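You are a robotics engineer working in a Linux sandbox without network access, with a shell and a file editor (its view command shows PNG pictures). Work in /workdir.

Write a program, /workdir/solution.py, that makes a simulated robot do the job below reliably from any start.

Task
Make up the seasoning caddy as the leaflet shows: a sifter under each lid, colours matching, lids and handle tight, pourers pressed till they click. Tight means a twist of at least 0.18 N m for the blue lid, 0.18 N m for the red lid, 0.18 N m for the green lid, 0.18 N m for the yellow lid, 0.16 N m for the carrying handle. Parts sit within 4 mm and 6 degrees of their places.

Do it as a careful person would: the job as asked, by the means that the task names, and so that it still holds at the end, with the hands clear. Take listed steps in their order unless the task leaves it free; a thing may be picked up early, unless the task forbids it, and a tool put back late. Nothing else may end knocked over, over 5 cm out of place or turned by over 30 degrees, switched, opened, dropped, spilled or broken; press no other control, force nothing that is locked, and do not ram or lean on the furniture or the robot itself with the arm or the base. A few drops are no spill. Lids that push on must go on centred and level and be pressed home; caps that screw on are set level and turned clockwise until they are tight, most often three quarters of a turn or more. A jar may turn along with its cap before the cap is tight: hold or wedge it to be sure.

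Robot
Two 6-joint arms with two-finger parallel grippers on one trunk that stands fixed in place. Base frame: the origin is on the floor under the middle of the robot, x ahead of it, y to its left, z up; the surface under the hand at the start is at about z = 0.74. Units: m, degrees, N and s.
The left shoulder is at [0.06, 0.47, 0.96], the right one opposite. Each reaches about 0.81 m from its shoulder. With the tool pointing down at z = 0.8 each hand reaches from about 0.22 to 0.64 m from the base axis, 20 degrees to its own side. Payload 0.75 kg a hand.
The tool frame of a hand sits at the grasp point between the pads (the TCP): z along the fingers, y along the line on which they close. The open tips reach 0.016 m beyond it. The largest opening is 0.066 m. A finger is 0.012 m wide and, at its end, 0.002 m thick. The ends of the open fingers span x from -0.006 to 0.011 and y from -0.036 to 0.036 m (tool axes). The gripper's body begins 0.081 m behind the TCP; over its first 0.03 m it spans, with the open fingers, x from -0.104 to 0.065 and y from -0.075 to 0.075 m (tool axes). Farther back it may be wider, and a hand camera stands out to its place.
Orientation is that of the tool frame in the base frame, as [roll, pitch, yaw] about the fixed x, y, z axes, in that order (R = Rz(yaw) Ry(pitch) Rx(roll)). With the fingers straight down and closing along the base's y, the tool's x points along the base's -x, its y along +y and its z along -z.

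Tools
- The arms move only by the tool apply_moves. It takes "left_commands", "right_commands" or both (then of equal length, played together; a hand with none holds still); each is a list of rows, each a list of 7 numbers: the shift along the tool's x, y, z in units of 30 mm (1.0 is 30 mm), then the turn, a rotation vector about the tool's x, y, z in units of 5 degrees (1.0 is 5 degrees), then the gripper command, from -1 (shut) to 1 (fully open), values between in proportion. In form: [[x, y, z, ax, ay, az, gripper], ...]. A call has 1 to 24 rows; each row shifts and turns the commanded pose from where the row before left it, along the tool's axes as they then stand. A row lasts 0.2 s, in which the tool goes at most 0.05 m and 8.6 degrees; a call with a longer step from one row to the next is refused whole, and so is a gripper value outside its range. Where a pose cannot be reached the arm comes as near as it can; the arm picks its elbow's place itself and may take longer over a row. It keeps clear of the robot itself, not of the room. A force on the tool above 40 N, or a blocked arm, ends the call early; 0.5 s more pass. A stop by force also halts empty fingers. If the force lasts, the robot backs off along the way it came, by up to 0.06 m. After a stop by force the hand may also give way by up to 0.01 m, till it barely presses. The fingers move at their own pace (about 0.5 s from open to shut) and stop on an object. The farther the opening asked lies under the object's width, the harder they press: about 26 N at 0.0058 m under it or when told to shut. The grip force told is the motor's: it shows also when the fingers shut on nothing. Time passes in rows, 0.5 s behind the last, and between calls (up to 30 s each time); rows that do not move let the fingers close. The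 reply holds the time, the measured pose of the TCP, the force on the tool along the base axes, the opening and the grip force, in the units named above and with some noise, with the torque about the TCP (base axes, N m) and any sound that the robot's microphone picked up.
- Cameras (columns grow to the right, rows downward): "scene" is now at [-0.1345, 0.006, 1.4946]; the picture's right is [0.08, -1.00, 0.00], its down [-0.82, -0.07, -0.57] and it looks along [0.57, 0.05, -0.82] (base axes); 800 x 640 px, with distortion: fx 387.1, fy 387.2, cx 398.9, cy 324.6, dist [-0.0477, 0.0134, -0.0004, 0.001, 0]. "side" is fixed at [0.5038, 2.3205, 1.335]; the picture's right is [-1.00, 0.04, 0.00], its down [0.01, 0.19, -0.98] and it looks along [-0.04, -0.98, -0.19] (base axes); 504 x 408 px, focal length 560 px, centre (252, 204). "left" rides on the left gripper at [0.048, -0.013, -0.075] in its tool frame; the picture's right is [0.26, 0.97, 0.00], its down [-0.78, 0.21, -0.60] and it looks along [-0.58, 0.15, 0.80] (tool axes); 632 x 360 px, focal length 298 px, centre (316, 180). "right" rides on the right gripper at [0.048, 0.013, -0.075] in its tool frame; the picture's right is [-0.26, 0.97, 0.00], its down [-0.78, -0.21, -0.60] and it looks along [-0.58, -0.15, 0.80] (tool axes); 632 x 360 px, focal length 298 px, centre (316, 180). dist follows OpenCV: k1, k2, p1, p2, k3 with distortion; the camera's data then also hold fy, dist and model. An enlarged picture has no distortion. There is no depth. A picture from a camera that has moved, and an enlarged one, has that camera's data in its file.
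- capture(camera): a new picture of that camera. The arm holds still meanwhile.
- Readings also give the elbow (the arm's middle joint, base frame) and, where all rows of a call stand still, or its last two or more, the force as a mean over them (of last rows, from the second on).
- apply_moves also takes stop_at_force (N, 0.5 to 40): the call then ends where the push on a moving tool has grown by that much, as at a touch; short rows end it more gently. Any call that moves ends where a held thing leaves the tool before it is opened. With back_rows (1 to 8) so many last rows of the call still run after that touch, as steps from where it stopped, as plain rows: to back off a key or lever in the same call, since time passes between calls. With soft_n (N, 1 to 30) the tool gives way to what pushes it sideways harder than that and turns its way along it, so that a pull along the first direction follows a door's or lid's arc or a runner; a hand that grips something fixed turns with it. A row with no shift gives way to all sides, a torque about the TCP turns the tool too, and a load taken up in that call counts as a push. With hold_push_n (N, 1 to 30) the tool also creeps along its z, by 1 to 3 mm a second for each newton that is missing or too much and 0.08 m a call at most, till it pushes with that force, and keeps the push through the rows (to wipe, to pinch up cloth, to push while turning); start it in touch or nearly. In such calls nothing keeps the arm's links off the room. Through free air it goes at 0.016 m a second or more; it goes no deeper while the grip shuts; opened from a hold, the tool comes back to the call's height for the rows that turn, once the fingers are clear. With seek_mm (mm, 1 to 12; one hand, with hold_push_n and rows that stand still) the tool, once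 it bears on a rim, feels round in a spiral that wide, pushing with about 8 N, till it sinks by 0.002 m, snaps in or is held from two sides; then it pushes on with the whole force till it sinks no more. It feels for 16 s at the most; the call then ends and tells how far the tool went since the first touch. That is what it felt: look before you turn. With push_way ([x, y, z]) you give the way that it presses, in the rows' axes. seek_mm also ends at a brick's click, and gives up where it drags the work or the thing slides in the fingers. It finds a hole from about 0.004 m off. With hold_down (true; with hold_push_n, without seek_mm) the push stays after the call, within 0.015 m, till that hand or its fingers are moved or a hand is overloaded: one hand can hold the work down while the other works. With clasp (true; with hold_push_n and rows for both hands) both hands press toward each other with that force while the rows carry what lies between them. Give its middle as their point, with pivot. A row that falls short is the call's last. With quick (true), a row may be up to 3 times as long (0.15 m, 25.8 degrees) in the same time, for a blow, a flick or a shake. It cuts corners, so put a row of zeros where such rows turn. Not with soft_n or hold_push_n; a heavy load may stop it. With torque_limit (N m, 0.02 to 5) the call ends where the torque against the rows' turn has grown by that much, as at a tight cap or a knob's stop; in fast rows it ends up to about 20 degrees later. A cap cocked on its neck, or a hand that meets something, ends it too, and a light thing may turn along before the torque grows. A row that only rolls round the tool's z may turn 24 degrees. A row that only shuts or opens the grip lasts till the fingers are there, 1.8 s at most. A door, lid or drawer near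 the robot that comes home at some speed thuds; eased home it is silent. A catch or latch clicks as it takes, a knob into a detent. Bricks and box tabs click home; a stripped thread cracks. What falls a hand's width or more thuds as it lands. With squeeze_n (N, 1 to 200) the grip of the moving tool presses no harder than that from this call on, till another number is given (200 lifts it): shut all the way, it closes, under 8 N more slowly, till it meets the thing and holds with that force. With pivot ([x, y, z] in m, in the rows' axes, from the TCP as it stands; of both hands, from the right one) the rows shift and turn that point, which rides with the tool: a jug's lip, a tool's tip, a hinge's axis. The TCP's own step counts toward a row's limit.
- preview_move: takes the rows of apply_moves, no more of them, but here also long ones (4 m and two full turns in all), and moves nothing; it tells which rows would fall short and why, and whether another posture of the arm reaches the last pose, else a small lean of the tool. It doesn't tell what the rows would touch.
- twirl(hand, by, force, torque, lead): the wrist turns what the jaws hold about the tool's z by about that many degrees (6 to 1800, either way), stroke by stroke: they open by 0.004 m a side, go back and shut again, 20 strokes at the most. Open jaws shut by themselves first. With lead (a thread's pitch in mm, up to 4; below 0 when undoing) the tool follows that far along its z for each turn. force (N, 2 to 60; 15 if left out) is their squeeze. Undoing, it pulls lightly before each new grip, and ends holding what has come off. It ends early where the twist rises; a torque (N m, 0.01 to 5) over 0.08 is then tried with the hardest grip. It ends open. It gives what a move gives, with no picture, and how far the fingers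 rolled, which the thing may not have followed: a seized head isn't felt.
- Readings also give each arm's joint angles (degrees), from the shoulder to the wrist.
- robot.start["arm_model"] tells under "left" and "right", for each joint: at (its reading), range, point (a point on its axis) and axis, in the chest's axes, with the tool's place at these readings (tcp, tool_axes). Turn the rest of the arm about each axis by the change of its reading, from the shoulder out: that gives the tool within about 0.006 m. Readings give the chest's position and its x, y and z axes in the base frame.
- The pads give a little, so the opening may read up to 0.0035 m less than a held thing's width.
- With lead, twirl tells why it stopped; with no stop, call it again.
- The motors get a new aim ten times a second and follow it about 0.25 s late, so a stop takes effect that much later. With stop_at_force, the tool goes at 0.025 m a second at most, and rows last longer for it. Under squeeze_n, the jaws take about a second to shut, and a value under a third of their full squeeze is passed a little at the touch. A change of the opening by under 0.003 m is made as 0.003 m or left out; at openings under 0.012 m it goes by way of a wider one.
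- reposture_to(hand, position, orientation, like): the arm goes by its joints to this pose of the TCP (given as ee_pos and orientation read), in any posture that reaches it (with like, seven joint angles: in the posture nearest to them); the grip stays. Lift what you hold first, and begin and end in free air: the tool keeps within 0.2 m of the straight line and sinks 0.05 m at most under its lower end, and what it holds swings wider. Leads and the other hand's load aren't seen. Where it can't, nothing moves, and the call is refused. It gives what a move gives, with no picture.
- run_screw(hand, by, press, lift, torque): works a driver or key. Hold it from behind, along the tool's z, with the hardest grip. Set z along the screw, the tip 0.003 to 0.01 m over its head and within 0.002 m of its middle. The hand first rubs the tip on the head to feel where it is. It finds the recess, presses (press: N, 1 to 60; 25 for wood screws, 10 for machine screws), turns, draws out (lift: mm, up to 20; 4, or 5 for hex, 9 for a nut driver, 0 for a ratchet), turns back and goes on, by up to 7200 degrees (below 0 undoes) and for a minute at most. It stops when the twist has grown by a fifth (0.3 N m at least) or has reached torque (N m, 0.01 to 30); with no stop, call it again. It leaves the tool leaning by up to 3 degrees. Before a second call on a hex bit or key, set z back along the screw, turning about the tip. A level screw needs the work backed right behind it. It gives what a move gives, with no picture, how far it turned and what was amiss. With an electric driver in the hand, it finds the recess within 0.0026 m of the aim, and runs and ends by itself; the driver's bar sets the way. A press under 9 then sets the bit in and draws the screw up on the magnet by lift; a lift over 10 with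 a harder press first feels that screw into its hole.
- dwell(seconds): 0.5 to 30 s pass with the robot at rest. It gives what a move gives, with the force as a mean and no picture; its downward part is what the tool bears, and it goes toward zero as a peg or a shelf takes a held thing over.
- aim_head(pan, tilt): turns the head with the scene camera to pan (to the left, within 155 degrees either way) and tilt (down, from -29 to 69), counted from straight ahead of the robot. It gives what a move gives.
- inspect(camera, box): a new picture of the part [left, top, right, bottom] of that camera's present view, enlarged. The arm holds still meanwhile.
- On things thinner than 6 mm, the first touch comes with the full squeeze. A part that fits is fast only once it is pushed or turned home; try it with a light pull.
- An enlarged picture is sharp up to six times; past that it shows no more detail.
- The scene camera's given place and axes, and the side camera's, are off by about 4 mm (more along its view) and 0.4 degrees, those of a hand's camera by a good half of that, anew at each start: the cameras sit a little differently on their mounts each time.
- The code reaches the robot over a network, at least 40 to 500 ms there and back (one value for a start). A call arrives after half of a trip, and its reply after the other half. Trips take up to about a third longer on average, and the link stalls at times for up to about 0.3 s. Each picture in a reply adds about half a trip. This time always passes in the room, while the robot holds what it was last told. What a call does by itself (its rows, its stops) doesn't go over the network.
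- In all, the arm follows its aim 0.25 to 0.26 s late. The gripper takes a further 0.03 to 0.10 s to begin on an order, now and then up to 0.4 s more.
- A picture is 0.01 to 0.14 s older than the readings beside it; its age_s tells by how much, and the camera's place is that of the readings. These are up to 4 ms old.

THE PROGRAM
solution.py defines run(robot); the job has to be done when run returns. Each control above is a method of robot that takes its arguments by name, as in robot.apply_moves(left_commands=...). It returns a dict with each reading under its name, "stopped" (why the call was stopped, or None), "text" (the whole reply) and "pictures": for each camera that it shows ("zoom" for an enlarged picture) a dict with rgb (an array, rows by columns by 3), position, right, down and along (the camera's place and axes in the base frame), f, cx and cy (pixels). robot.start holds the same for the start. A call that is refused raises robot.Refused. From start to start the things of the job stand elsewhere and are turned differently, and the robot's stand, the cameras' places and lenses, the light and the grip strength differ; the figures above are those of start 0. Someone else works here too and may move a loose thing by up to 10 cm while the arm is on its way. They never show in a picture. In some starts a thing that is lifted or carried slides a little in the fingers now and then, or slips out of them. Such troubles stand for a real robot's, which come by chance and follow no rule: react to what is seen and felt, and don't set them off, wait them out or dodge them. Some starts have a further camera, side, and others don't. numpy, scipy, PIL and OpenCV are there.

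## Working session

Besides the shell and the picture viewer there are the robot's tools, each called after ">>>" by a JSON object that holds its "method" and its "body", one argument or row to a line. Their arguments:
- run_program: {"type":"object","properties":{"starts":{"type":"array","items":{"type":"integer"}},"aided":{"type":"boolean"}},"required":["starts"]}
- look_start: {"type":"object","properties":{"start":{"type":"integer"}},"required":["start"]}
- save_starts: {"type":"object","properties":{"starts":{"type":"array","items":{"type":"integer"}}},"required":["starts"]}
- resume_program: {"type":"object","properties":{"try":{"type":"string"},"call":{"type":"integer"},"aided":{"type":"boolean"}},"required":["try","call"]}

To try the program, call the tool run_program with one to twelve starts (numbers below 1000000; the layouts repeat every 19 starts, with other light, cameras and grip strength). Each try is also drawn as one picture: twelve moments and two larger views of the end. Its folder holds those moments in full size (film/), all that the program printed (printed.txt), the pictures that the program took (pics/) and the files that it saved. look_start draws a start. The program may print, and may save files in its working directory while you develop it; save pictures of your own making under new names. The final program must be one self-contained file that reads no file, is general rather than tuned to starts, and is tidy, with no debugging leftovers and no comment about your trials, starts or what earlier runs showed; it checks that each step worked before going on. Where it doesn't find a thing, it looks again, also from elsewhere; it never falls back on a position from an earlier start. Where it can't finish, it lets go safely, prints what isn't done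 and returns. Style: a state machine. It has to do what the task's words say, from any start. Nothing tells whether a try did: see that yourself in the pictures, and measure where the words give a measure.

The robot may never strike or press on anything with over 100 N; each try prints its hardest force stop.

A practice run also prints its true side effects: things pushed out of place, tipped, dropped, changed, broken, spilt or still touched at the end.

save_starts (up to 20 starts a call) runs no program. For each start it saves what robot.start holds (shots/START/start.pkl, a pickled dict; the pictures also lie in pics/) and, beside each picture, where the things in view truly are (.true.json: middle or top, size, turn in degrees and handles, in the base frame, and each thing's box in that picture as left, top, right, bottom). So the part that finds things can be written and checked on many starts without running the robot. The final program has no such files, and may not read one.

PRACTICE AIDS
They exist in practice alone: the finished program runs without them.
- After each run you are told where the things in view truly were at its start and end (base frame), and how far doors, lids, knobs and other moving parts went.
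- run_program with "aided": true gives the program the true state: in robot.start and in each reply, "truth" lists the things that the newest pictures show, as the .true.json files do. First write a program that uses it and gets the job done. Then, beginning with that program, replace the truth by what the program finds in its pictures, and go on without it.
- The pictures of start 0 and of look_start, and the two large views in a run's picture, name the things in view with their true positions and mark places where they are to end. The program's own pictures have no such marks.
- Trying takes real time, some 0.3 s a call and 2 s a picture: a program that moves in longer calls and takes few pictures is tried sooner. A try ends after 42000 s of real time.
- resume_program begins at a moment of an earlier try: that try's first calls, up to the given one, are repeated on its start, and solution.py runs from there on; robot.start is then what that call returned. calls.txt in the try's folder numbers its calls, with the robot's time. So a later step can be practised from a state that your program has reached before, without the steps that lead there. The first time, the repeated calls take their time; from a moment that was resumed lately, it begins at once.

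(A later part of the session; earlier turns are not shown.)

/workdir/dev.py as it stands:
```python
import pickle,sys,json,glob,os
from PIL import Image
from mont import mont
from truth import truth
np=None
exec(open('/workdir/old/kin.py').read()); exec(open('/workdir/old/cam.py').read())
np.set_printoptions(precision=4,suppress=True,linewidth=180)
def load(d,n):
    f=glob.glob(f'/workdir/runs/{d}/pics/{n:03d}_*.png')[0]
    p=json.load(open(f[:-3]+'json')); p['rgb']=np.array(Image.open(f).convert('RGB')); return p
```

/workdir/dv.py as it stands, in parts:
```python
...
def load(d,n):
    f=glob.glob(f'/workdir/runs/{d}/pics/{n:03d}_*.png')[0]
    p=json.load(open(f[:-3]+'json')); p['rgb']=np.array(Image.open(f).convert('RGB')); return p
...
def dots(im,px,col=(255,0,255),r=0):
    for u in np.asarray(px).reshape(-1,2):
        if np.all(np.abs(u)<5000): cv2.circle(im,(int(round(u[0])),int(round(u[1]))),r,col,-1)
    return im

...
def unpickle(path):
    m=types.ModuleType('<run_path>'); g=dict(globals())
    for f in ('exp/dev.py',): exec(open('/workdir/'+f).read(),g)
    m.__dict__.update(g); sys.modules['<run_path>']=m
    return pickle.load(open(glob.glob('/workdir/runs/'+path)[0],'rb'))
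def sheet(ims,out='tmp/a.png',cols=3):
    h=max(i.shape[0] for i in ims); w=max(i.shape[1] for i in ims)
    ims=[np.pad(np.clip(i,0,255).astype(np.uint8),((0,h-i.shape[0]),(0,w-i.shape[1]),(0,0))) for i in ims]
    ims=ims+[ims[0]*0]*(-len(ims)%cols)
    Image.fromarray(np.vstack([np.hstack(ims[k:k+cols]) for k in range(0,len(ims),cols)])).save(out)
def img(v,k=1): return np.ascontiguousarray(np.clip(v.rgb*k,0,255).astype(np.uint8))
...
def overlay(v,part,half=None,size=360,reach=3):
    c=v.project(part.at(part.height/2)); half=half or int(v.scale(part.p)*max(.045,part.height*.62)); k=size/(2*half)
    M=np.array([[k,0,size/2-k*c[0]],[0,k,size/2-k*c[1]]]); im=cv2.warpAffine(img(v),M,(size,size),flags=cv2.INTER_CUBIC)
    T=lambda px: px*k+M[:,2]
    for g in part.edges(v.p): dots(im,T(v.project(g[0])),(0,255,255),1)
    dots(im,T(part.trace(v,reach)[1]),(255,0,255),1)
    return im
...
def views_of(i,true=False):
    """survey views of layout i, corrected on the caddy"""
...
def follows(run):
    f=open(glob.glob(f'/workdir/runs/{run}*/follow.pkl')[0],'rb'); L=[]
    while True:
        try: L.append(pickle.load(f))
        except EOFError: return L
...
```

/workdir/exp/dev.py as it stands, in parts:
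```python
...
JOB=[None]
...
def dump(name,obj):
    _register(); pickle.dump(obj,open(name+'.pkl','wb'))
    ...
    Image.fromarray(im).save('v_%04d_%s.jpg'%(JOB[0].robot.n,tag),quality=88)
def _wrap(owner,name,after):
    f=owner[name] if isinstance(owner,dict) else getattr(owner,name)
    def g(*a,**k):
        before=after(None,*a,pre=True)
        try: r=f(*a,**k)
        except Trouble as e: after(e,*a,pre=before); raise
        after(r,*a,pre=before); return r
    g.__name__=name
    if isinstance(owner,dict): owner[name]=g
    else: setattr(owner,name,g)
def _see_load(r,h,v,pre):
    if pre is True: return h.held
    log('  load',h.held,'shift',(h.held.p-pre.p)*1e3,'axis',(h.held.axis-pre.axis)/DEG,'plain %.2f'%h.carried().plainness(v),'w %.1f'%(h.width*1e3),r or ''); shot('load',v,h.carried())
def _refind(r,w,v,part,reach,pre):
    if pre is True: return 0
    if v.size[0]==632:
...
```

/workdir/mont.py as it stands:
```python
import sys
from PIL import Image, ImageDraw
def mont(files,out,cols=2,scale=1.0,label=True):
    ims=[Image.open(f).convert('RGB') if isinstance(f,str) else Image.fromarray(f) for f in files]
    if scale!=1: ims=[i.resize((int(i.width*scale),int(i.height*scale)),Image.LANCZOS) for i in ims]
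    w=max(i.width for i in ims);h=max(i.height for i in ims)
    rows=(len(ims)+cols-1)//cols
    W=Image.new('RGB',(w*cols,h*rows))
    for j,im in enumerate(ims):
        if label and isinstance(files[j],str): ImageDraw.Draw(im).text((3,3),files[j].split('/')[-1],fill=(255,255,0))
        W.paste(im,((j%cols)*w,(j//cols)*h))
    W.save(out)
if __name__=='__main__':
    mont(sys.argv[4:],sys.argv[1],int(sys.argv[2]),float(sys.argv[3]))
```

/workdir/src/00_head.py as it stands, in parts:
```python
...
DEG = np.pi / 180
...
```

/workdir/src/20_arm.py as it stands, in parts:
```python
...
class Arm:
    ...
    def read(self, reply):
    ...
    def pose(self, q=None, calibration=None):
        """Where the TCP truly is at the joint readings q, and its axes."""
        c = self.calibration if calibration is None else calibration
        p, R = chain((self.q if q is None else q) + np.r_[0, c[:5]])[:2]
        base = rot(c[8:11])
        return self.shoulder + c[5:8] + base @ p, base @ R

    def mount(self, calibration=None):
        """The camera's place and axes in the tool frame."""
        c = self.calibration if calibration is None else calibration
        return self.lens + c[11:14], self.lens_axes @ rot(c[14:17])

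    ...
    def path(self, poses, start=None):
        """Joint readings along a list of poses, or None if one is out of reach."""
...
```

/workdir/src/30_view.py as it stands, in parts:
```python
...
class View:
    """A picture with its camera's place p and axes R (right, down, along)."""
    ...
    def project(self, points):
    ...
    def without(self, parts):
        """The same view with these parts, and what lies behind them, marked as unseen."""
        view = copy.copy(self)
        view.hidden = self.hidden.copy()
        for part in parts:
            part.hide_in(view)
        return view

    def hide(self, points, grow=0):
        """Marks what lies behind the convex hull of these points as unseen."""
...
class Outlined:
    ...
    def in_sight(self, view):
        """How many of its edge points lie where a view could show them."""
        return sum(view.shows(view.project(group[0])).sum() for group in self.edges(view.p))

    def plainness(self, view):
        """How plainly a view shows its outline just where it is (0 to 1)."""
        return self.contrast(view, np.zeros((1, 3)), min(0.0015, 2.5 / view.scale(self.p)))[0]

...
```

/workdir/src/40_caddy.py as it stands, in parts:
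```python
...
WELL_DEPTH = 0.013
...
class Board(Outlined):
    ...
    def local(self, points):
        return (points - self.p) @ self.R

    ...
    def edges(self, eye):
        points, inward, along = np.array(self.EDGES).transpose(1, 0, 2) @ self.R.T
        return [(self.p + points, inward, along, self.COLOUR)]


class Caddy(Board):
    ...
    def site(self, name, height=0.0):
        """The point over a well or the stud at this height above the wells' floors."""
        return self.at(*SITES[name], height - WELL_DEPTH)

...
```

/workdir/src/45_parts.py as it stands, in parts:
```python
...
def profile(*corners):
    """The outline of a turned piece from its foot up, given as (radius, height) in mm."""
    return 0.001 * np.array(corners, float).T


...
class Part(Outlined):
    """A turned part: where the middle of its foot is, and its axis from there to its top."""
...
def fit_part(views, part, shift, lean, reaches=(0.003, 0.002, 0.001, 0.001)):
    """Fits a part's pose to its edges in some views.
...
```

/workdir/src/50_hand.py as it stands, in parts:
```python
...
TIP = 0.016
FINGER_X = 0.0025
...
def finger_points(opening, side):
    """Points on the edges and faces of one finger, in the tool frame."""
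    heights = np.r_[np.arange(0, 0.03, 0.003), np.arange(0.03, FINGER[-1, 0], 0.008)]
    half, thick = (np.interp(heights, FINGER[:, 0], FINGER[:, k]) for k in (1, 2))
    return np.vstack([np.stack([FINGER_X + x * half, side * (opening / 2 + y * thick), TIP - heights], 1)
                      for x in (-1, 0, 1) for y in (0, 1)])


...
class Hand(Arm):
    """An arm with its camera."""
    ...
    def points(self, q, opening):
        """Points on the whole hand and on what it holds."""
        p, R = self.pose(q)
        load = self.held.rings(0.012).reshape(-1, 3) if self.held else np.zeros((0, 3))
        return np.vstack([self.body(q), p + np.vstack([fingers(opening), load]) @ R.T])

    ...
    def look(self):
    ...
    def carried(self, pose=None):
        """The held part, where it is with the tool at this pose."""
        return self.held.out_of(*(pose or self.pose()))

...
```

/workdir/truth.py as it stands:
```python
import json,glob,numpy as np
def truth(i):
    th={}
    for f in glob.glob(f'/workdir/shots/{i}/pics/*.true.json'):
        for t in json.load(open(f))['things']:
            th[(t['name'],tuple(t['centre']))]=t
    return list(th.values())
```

View /workdir/tmp/a.png

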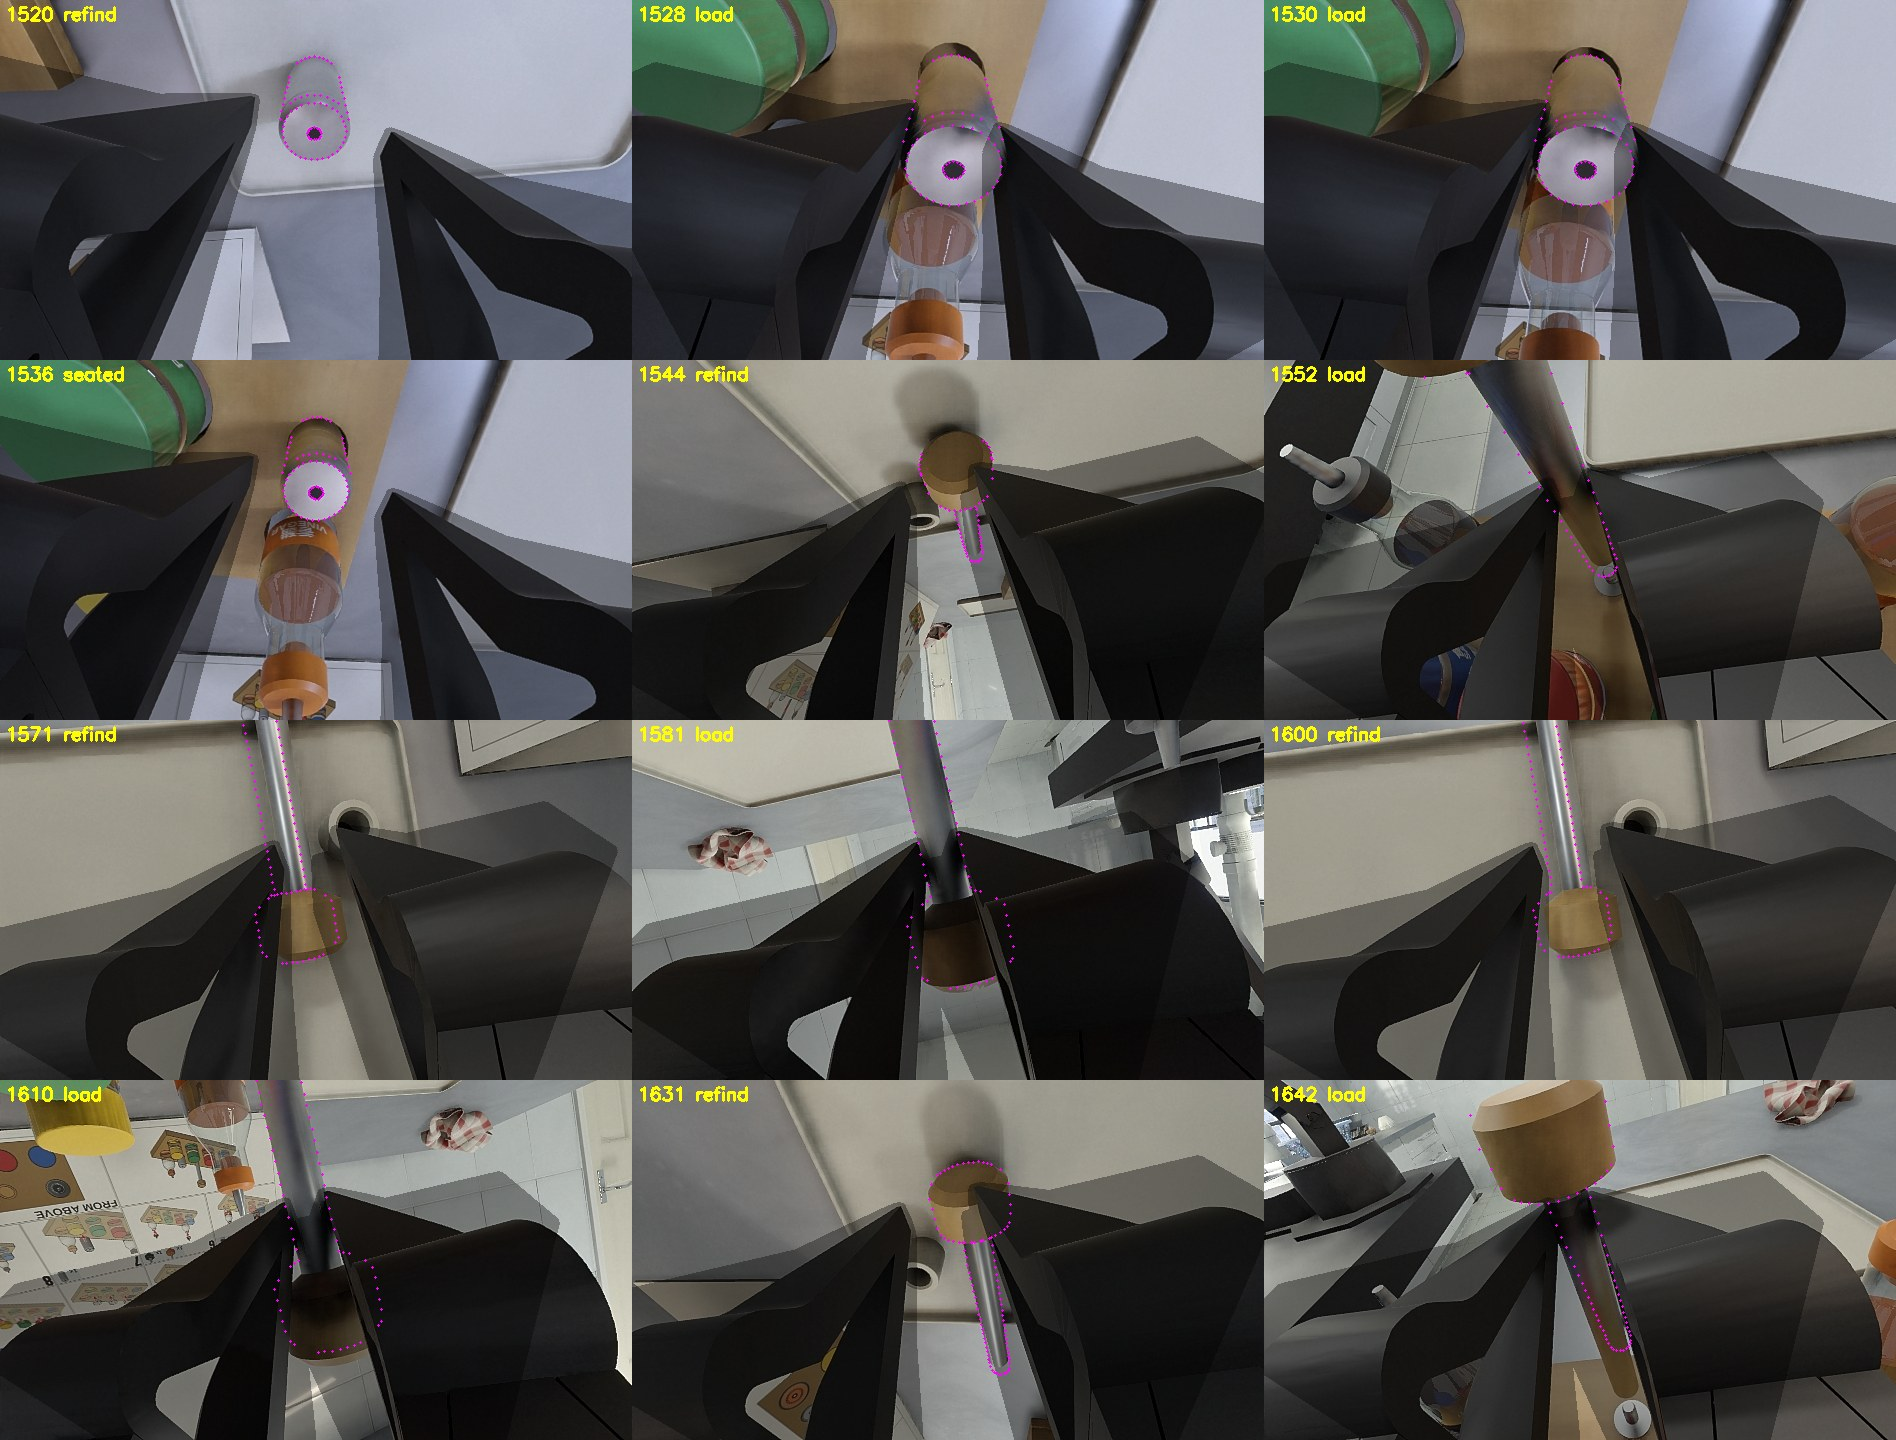

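```bash
cd /workdir && python3 - <<'E'
s=open('exp/dev.py').read()
s=s.replace('''def _see_load(r,h,v,pre):
    if pre is True: return h.held
''','''def _see_load(r,h,v,pre):
    if pre is True:
        if 'runs' in os.getcwd(): keep('load',v,held=h.held,pose=h.pose(),grasp=h.grasp,width=h.width)
        return h.held
''')
s=s.replace('''def _wrap(owner''','''def keep(tag,v,**k):
    v2=copy.copy(v); gain=v.rgb.reshape(-1,3).sum(0)/v.raw.reshape(-1,3).sum(0); v2.rgb=None; v2.hidden=np.packbits(v.hidden>0); v2.raw=cv2.imencode('.png',v.raw)[1]
    dump('k_%04d_%s'%(JOB[0].robot.n,tag),dict(view=v2,gain=gain,**k))
def _wrap(owner''')
open('exp/dev.py','w').write(s)
s=open('dv.py').read()
s+='''
def kept(path):
    d=unpickle(path[len('/workdir/runs/'):] if path.startswith('/') else path); v=d['view']
    raw=cv2.imdecode(v.raw,1); w=View.__new__(View); w.__dict__.update(v.__dict__); w.raw=raw; w.rgb=raw*np.float32(d['gain'])
    w.hidden=np.float32(np.unpackbits(v.hidden)[:raw.shape[0]*raw.shape[1]].reshape(raw.shape[:2])); d['view']=w
    for k,p in d.items():
        if type(p).__name__=='Part': d[k]=Part(p.kind,p.colour,p.p,p.axis)
    return d
def picture_at(run,call):
    """the picture file of a call"""
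    d=glob.glob(f'/workdir/runs/{run}*')[0]; calls=[int(l.split()[0]) for l in open(d+'/calls.txt') if l.split()[-1] in('capture','inspect')]
    pics=sorted(glob.glob(d+'/pics/*.png'),key=lambda f:int(os.path.basename(f).split('_')[0])); pics=[p for p in pics if int(os.path.basename(p).split('_')[0])>0]
    return dict(zip(calls[::-1],pics[::-1]))[call]
def load_view(run,ck,call,hand):
    """held part at the place checkpoint ck, view at a later call"""
    job=unpickle(f'{run}*/ck_{ck}.pkl'); h=[h for h in job.hands if h.name==hand][0]
    f=picture_at(run,call); p=json.load(open(f[:-3]+'json')); p['rgb']=np.array(Image.open(f).convert('RGB'))
    h.q=[x for x in follows(run) if x['n']<call and x['hand']==hand][-1]['q']
    class R:
        def capture(s,camera): return dict(pictures={camera:p})
    H=Hand.__new__(Hand); H.__dict__.update(h.__dict__); H.robot=R(); H.held=Part(h.held.kind,h.held.colour,h.held.p,h.held.axis)
    return job,H,H.look()
'''
open('dv.py','w').write(s)
E
grep "checkpoint place" runs/039_start7/dev.log | tr '\n' ';'; cat > t10.py <<'E'
from dv import *
ims=[]
for ck,call,hand in eval(sys.argv[1]):
    job,h,v=load_view('039',ck,call,hand)
    p,R=h.pose(); shift, lean = R * [0.003, 0.0007, 0.003], R * [1.5 * DEG, 4 * DEG, 1.5 * DEG]
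    a=h.carried(); b=fit_part([v],a,shift,lean)[0]
    print(call,h.grasp,'prior plain %.2f in sight %d of %d'%(a.plainness(v),a.in_sight(v),sum(len(g[0]) for g in a.edges(v.p))),'fit %.2f'%b.plainness(v),(b.p-a.p)@R*1e3,(b.axis-a.axis)@R/DEG)
    im=img(v,1.5)
    for g in a.edges(v.p): dots(im,v.project(g[0]),(0,255,255),1)
    for g in b.edges(v.p): dots(im,v.project(g[0]),(255,0,255),1)
    ims.append(im)
sheet(ims)
E
```

```text
[1389 2350s] checkpoint place black cruet;[1413 2385s] checkpoint place orange cruet;[1439 2423s] checkpoint place black pourer;[1484 2487s] checkpoint place orange pourer;[1526 2548s] checkpoint place holder;[1549 2585s] checkpoint place handle;[1578 2642s] checkpoint place handle;[1607 2699s] checkpoint place handle;[1639 2755s] checkpoint place handle;[1673 2814s] checkpoint place handle;[1699 2860s] checkpoint place handle;
```

```bash
cd /workdir && python3 t10.py "[(1439,1442,'left'),(1484,1487,'left'),(1549,1552,'right'),(1578,1581,'right'),(1607,1610,'right'),(1639,1642,'right'),(1673,1676,'left'),(1699,1702,'right'),(1699,1704,'right')]"
```

```text
1442 Grasp(height=0.016, overlap=0.005, angle=0.9599310885968813) prior plain 0.42 in sight 44 of 59 fit 0.45 [-2.15  0.42  2.38] [ 1.71  0.83 -2.28]
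1487 Grasp(height=0.016, overlap=0.005, angle=0.7853981633974483) prior plain 0.60 in sight 31 of 45 fit 0.73 [-1.03  0.08  1.03] [ 4.69 -0.71 -4.21]
1552 Grasp(height=0.065, overlap=0.004, angle=-1.0471975511965976) prior plain 0.41 in sight 12 of 58 fit 0.40 [1.89 0.48 3.29] [-0.71 -0.34 -1.23]
1581 Grasp(height=0.108, overlap=0.004, angle=1.0471975511965976) prior plain 0.39 in sight 19 of 102 fit 0.39 [ 0.24 -1.14 -0.56] [-0.08  0.59  0.14]
1610 Grasp(height=0.108, overlap=0.004, angle=1.0471975511965976) prior plain 0.38 in sight 19 of 102 fit 0.38 [-0.34 -0.33  0.58] [ 0.16  0.15 -0.28]
1642 Grasp(height=0.108, overlap=0.004, angle=-1.5707963267948966) prior plain 0.36 in sight 12 of 69 fit 0.36 [-0.5  -0.18  1.49] [-0.01  0.13 -0.96]
1676 Grasp(height=0.095, overlap=0.004, angle=1.5707963267948966) prior plain 0.35 in sight 20 of 130 fit 0.35 [-0.01  0.12 -1.78] [ 0.   -0.07  0.29]Traceback (most recent call last):
  File "/workdir/t10.py", line 4, in <module>
    job,h,v=load_view('039',ck,call,hand)
            ~~~~~~~~~^^^^^^^^^^^^^^^^^^^^
  File "/workdir/dv.py", line 105, in load_view
    H=Hand.__new__(Hand); H.__dict__.update(h.__dict__); H.robot=R(); H.held=Part(h.held.kind,h.held.colour,h.held.p,h.held.axis)
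                                                                                  ^^^^^^^^^^^
AttributeError: 'NoneType' object has no attribute 'kind'
```

View /workdir/tmp/a.png

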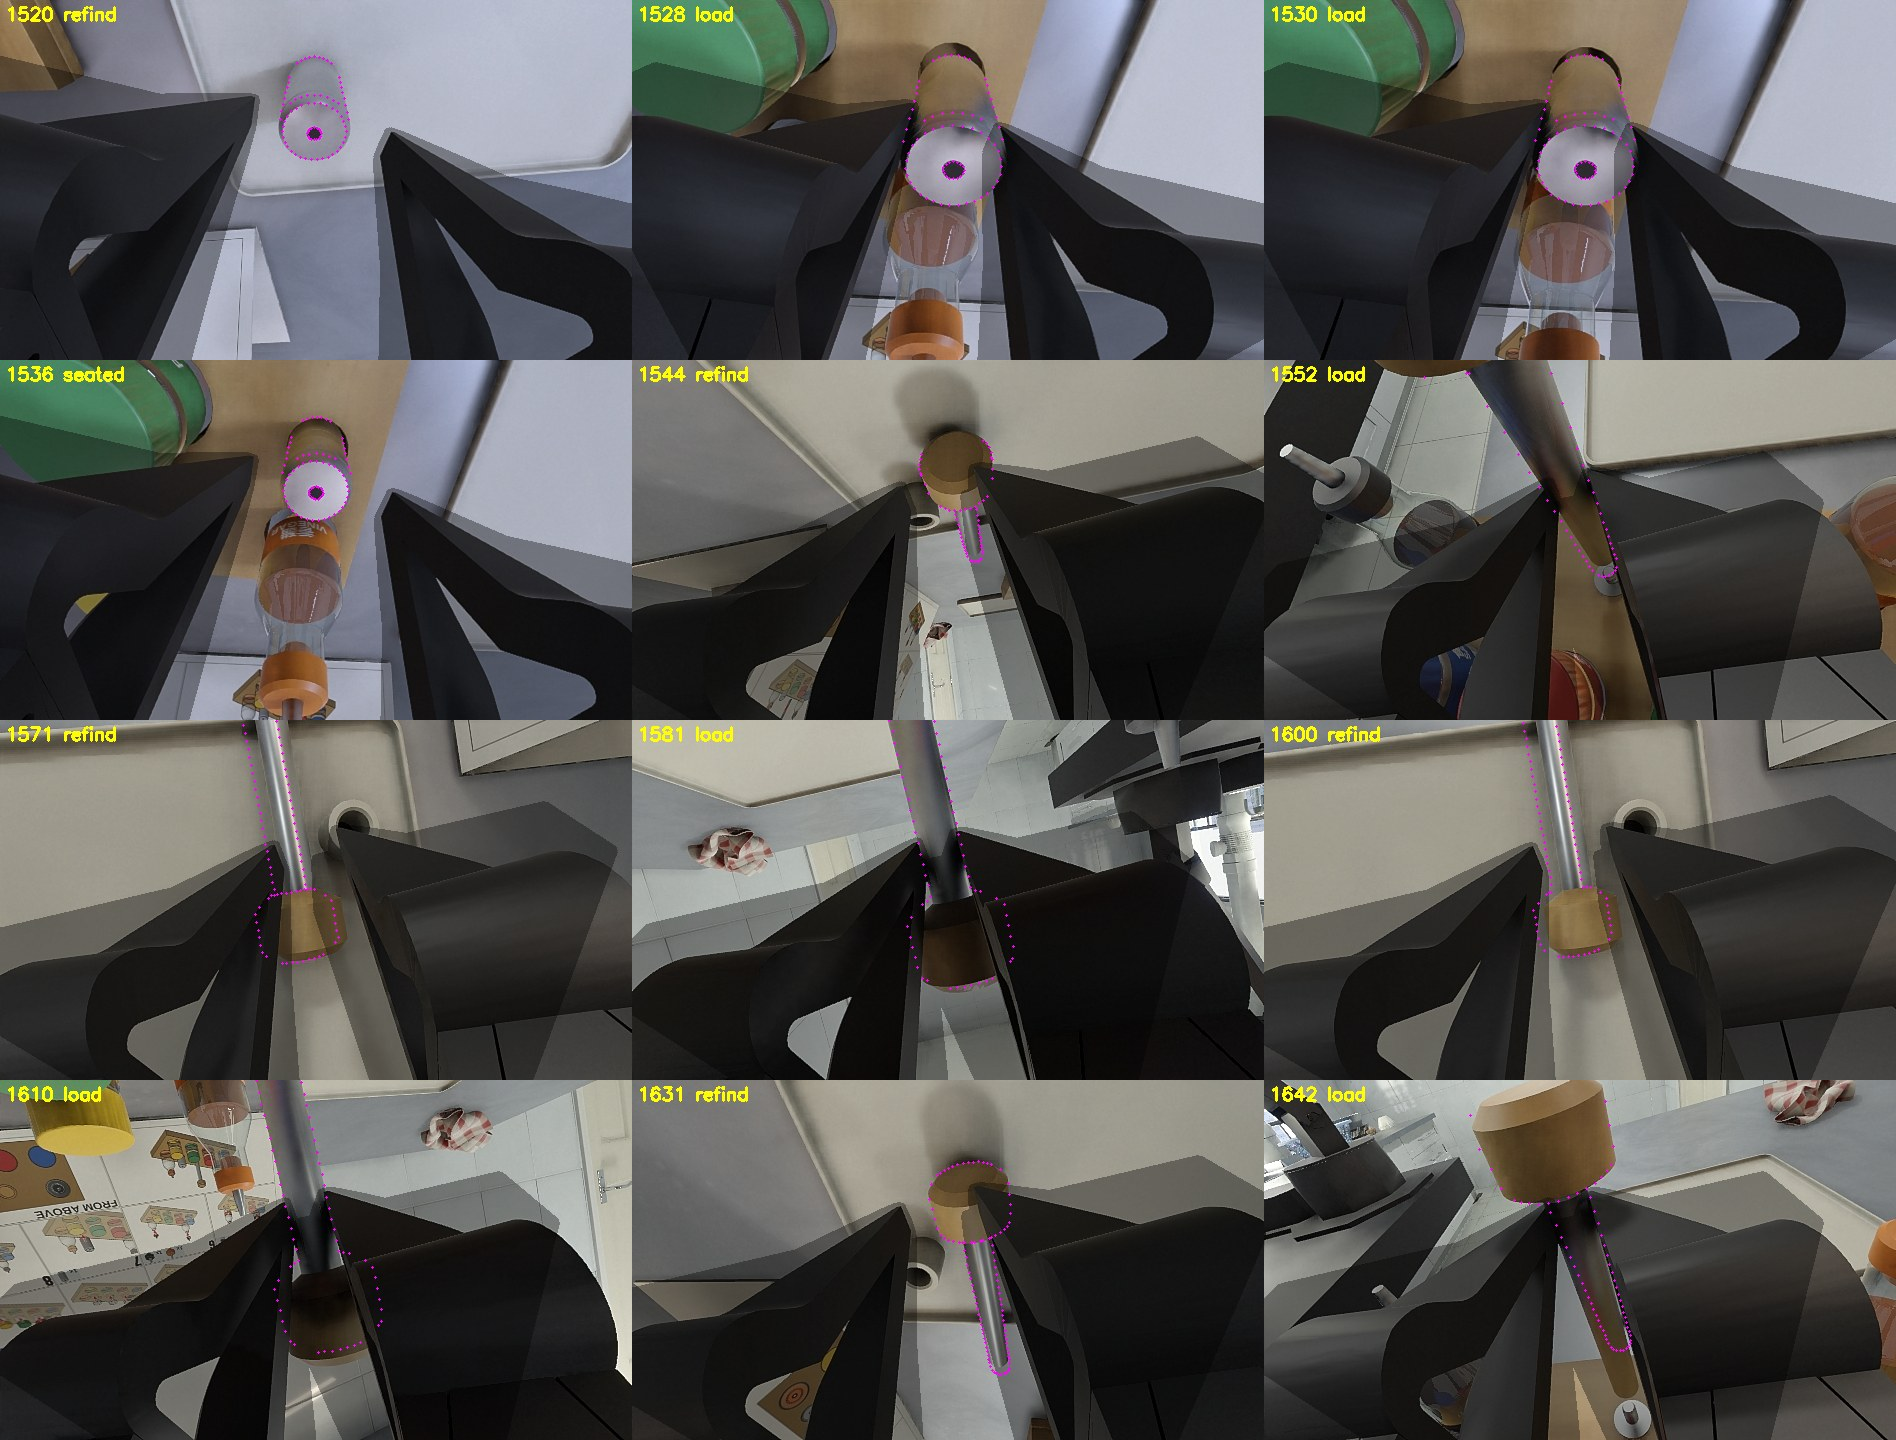

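```bash
cd /workdir && python3 t10.py "[(1439,1442,'left'),(1484,1487,'left'),(1549,1552,'right'),(1639,1642,'right'),(1673,1676,'left'),(1699,1702,'left')]" | tail -1
```

```text
1702 Grasp(height=0.108, overlap=0.004, angle=-1.5707963267948966) prior plain 0.33 in sight 14 of 71 fit 0.33 [0.61 0.06 0.67] [ 0.   -0.01 -0.61]
```

View /workdir/tmp/a.png

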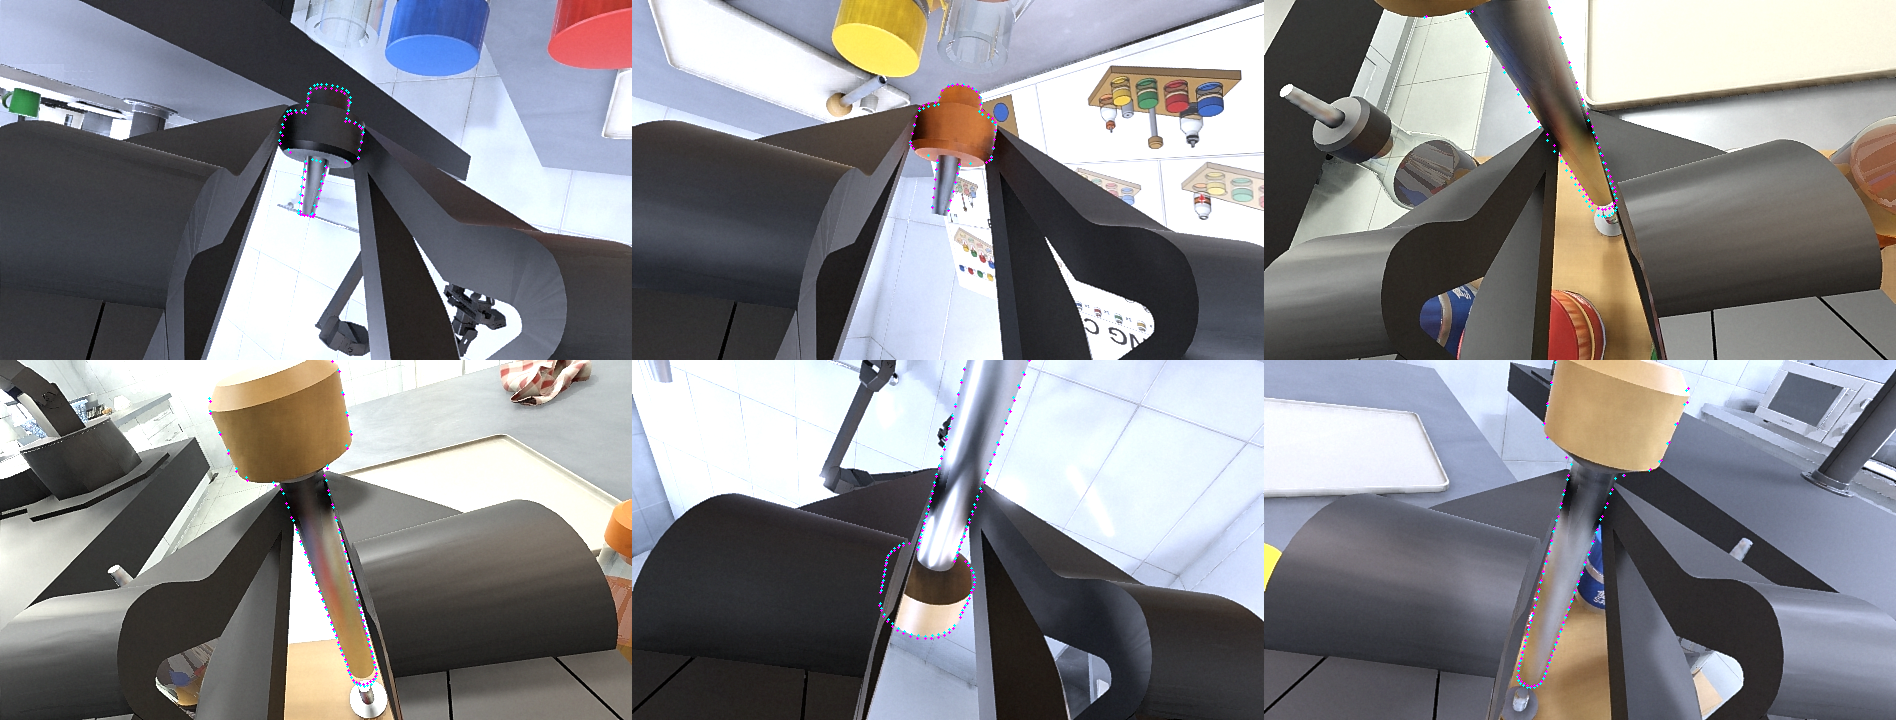

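```bash
cd /workdir && cat > t10.py <<'E'
from dv import *
ims=[]
def fv(ck,call,hand):
    job=unpickle(f'039*/ck_{ck}.pkl'); h=[h for h in job.hands if h.name==hand][0]
    f=picture_at('039',call); p=json.load(open(f[:-3]+'json')); p['rgb']=np.array(Image.open(f).convert('RGB'))
    lens,axes=h.mount(); return View(p,(lens,axes),h.gain)
for ck,call,hand,w in [(1639,1642,'right',.0128),(1699,1702,'left',.0128),(1517,1520,'left',.046),(1389,1391,'left',.0427)]:
    v=fv(ck,call,hand); im=img(v,2.2)
    for s in (1,-1):
        for x,col in((0,(255,0,0)),(.005,(0,255,0)),(.01,(0,255,255)),(.015,(255,255,0)),(.02,(255,0,255)),(.025,(0,0,255)),(-.01,(255,128,0))):
            dots(im,v.project(np.array([[x,s*w/2,TIP-h] for h in np.arange(0,.08,.01)])),col,2)
    ims.append(cv2.resize(im,None,fx=1.4,fy=1.4))
sheet(ims,cols=2)
E
python3 t10.py && echo ok
```

```text
ok
```

View /workdir/tmp/a.png

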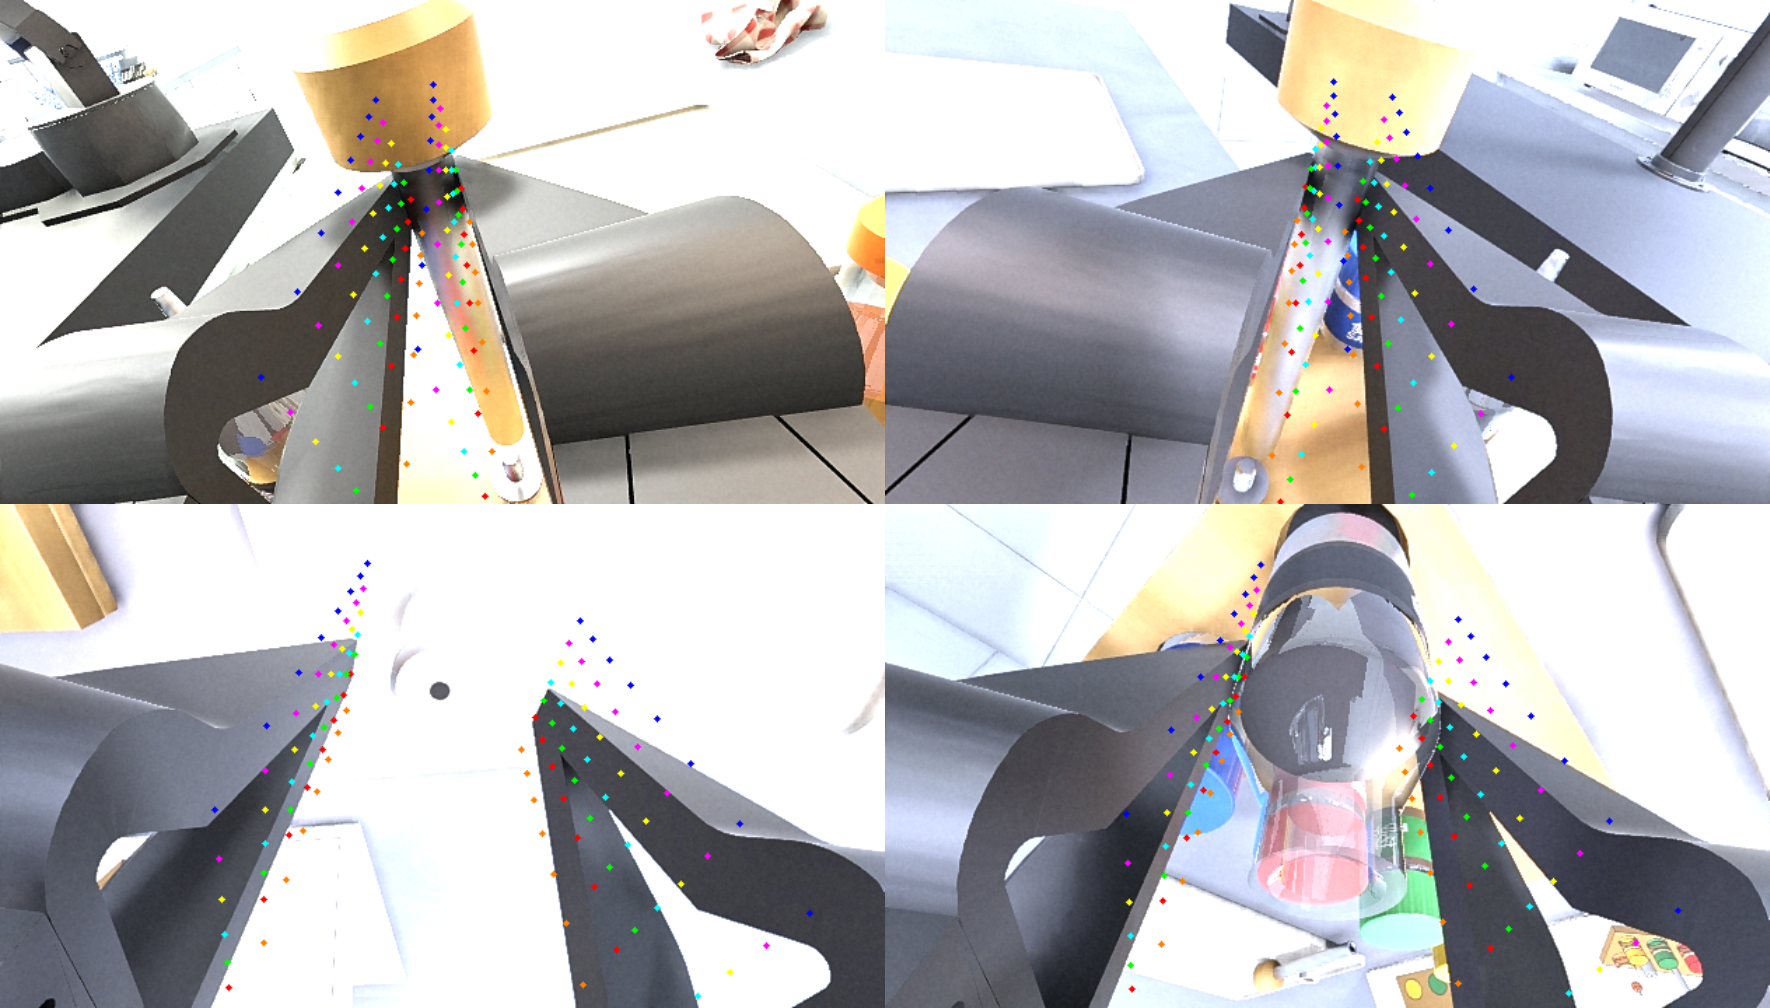

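```bash
cd /workdir && cat > ed.py <<'E'
def sub(f,a,b,n=1):
    import glob
    f=glob.glob(f'/workdir/src/{f}*')[0] if '/' not in f else f
    s=open(f).read(); assert s.count(a)>=1,(f,a); assert n==0 or s.count(a)==n,('many',s.count(a),a); open(f,'w').write(s.replace(a,b))
E
python3 - <<'E'
from ed import sub
sub('50','''# A finger's sections from its tip up: height over the tip, half its width, and its thickness.
FINGER = np.array([[0.0, 0.0052, 0.002], [0.052, 0.0215, 0.019], [0.063, 0.031, 0.023], [0.095, 0.024, 0.023]])''','''# A finger's sections from its tip up: height over the tip, half its width, and where its two faces lie.
FINGER = np.array([[0.0, 0.0052, 0.0, 0.002], [0.052, 0.0215, 0.0045, 0.019], [0.063, 0.031, 0.0055, 0.023],
                   [0.095, 0.024, 0.008, 0.023]])''')
sub('50','''    half, thick = (np.interp(heights, FINGER[:, 0], FINGER[:, k]) for k in (1, 2))
    return np.vstack([np.stack([FINGER_X + x * half, side * (opening / 2 + y * thick), TIP - heights], 1)
                      for x in (-1, 0, 1) for y in (0, 1)])''','''    half, *faces = (np.interp(heights, FINGER[:, 0], FINGER[:, k]) for k in (1, 2, 3))
    return np.vstack([np.stack([FINGER_X + x * half, side * (opening / 2 + face), TIP - heights], 1)
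                      for x in (-1, 0, 1) for face in faces])''')
sub('50','''            view.hide(p + points[points[:, 2] > -0.03] @ R.T, 4)
            view.hide(p + points[(points[:, 2] < -0.02) & (points[:, 2] > -0.06)] @ R.T, 4)''','''            view.hide(p + points[points[:, 2] > -0.03] @ R.T, 3)
            view.hide(p + points[(points[:, 2] < -0.02) & (points[:, 2] > -0.06)] @ R.T, 3)''')
E
cat > t10.py <<'E'
from dv import *
ims=[]
for ck,call,hand in [(1439,1442,'left'),(1549,1552,'right'),(1639,1642,'right'),(1699,1702,'left'),(1389,1391,'left'),(1526,1528,'left')]:
    job,h,v=load_view('039',ck,call,hand)
    im=img(v,1.8); c,_=cv2.findContours(np.uint8(v.hidden),cv2.RETR_LIST,cv2.CHAIN_APPROX_NONE); cv2.drawContours(im,c,-1,(255,0,255),1)
    a=h.carried(); print(call,'%.2f'%a.plainness(v),a.in_sight(v))
    ims.append(im[:,130:500])
sheet(ims)
E
python3 t10.py
```

```text
1442 0.43 46
1552 0.40 23
1642 0.50 37
1702 0.50 40
1391 0.84 31
1528 0.68 68
```

View /workdir/tmp/a.png

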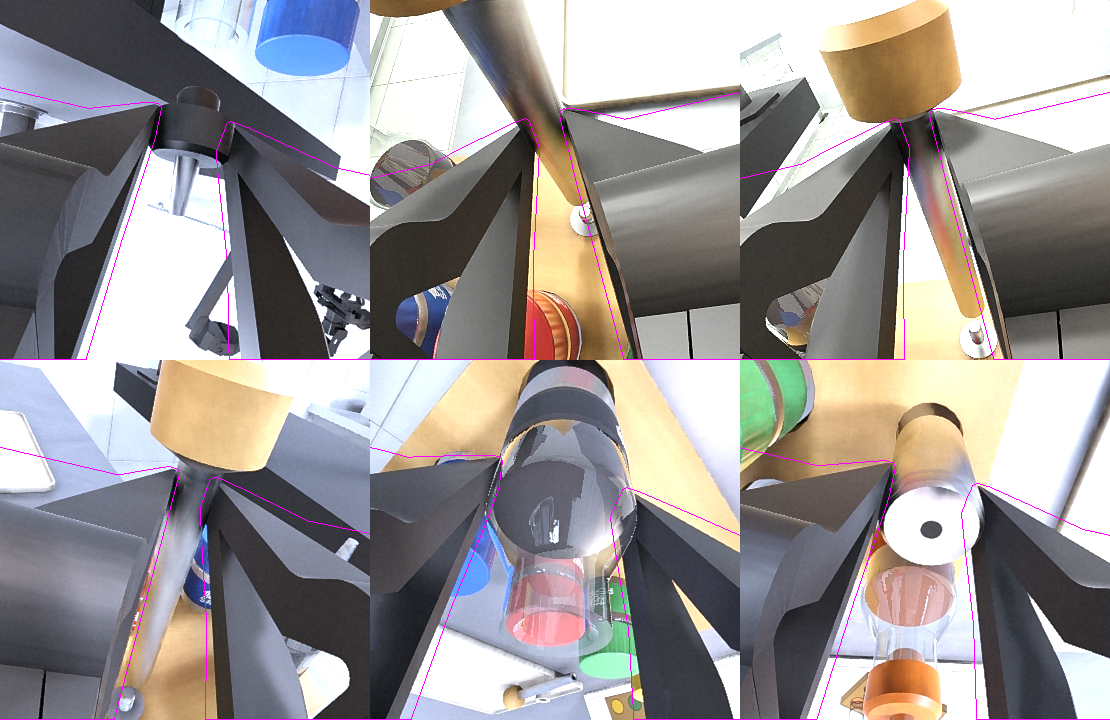

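```bash
cd /workdir && python3 - <<'E'
from ed import sub
sub('50','''            points = finger_points(self.width, side)
            view.hide(p + points[points[:, 2] > -0.03] @ R.T, 3)
            view.hide(p + points[(points[:, 2] < -0.02) & (points[:, 2] > -0.06)] @ R.T, 3)''','''            points = finger_points(self.width + 0.002, side)
            view.hide(p + points[points[:, 2] > -0.03] @ R.T, 2)
            view.hide(p + points[(points[:, 2] < -0.02) & (points[:, 2] > -0.06)] @ R.T, 2)''')
sub('45','''               ("steel", profile((0, 0), (7, 0), (7, 120)))],
''','''               ("steel", profile((0, 0), (7, 0), (7, 120)))],
    "stud": [("steel", profile((0, 0), (11, 0), (11, 2), (0, 2)))],
''')
E
cat > t10.py <<'E'
from dv import *
ims=[];out=[]
for i in range(19):
    V,cad,T,sh=views_of(i); v=V['middle']
    s=Part('stud','steel',cad.site('stud',WELL_DEPTH))
    f,share=fit_part([v],s,np.diag([.003,.003,1e-5]),np.zeros((3,3)))
    out.append(np.r_[cad.local(f.p)[:2]*1e3,(f.p-s.p)[:2]*1e3,share,f.plainness(v)])
    if i<4: ims.append(overlay(v,f,half=30,size=300))
out=np.array(out); print(np.median(out,0),out.std(0))
job,h,v=load_view('039',1639,1642,'right'); s=Part('stud','steel',job.world.caddy.site('stud',WELL_DEPTH)); f=fit_part([v.without([h.carried()])],s,np.diag([.003,.003,1e-5]),np.zeros((3,3)))[0]; print((f.p-s.p)*1e3); ims.append(overlay(v,f,half=40,size=300))
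job,h,v=load_view('039',1699,1702,'left'); f=fit_part([v.without([h.carried()])],s,np.diag([.003,.003,1e-5]),np.zeros((3,3)))[0]; print((f.p-s.p)*1e3); ims.append(overlay(v,f,half=40,size=300))
sheet(ims)
E
python3 t10.py
```

```text
[-11.9568  30.3824   1.6363  -0.0427   0.8333   0.9871] [1.0571 1.0512 0.4956 0.2082 0.0781 0.0171]
[ 0.07  0.35 -0.  ]
[ 0.18  0.2  -0.  ]
```

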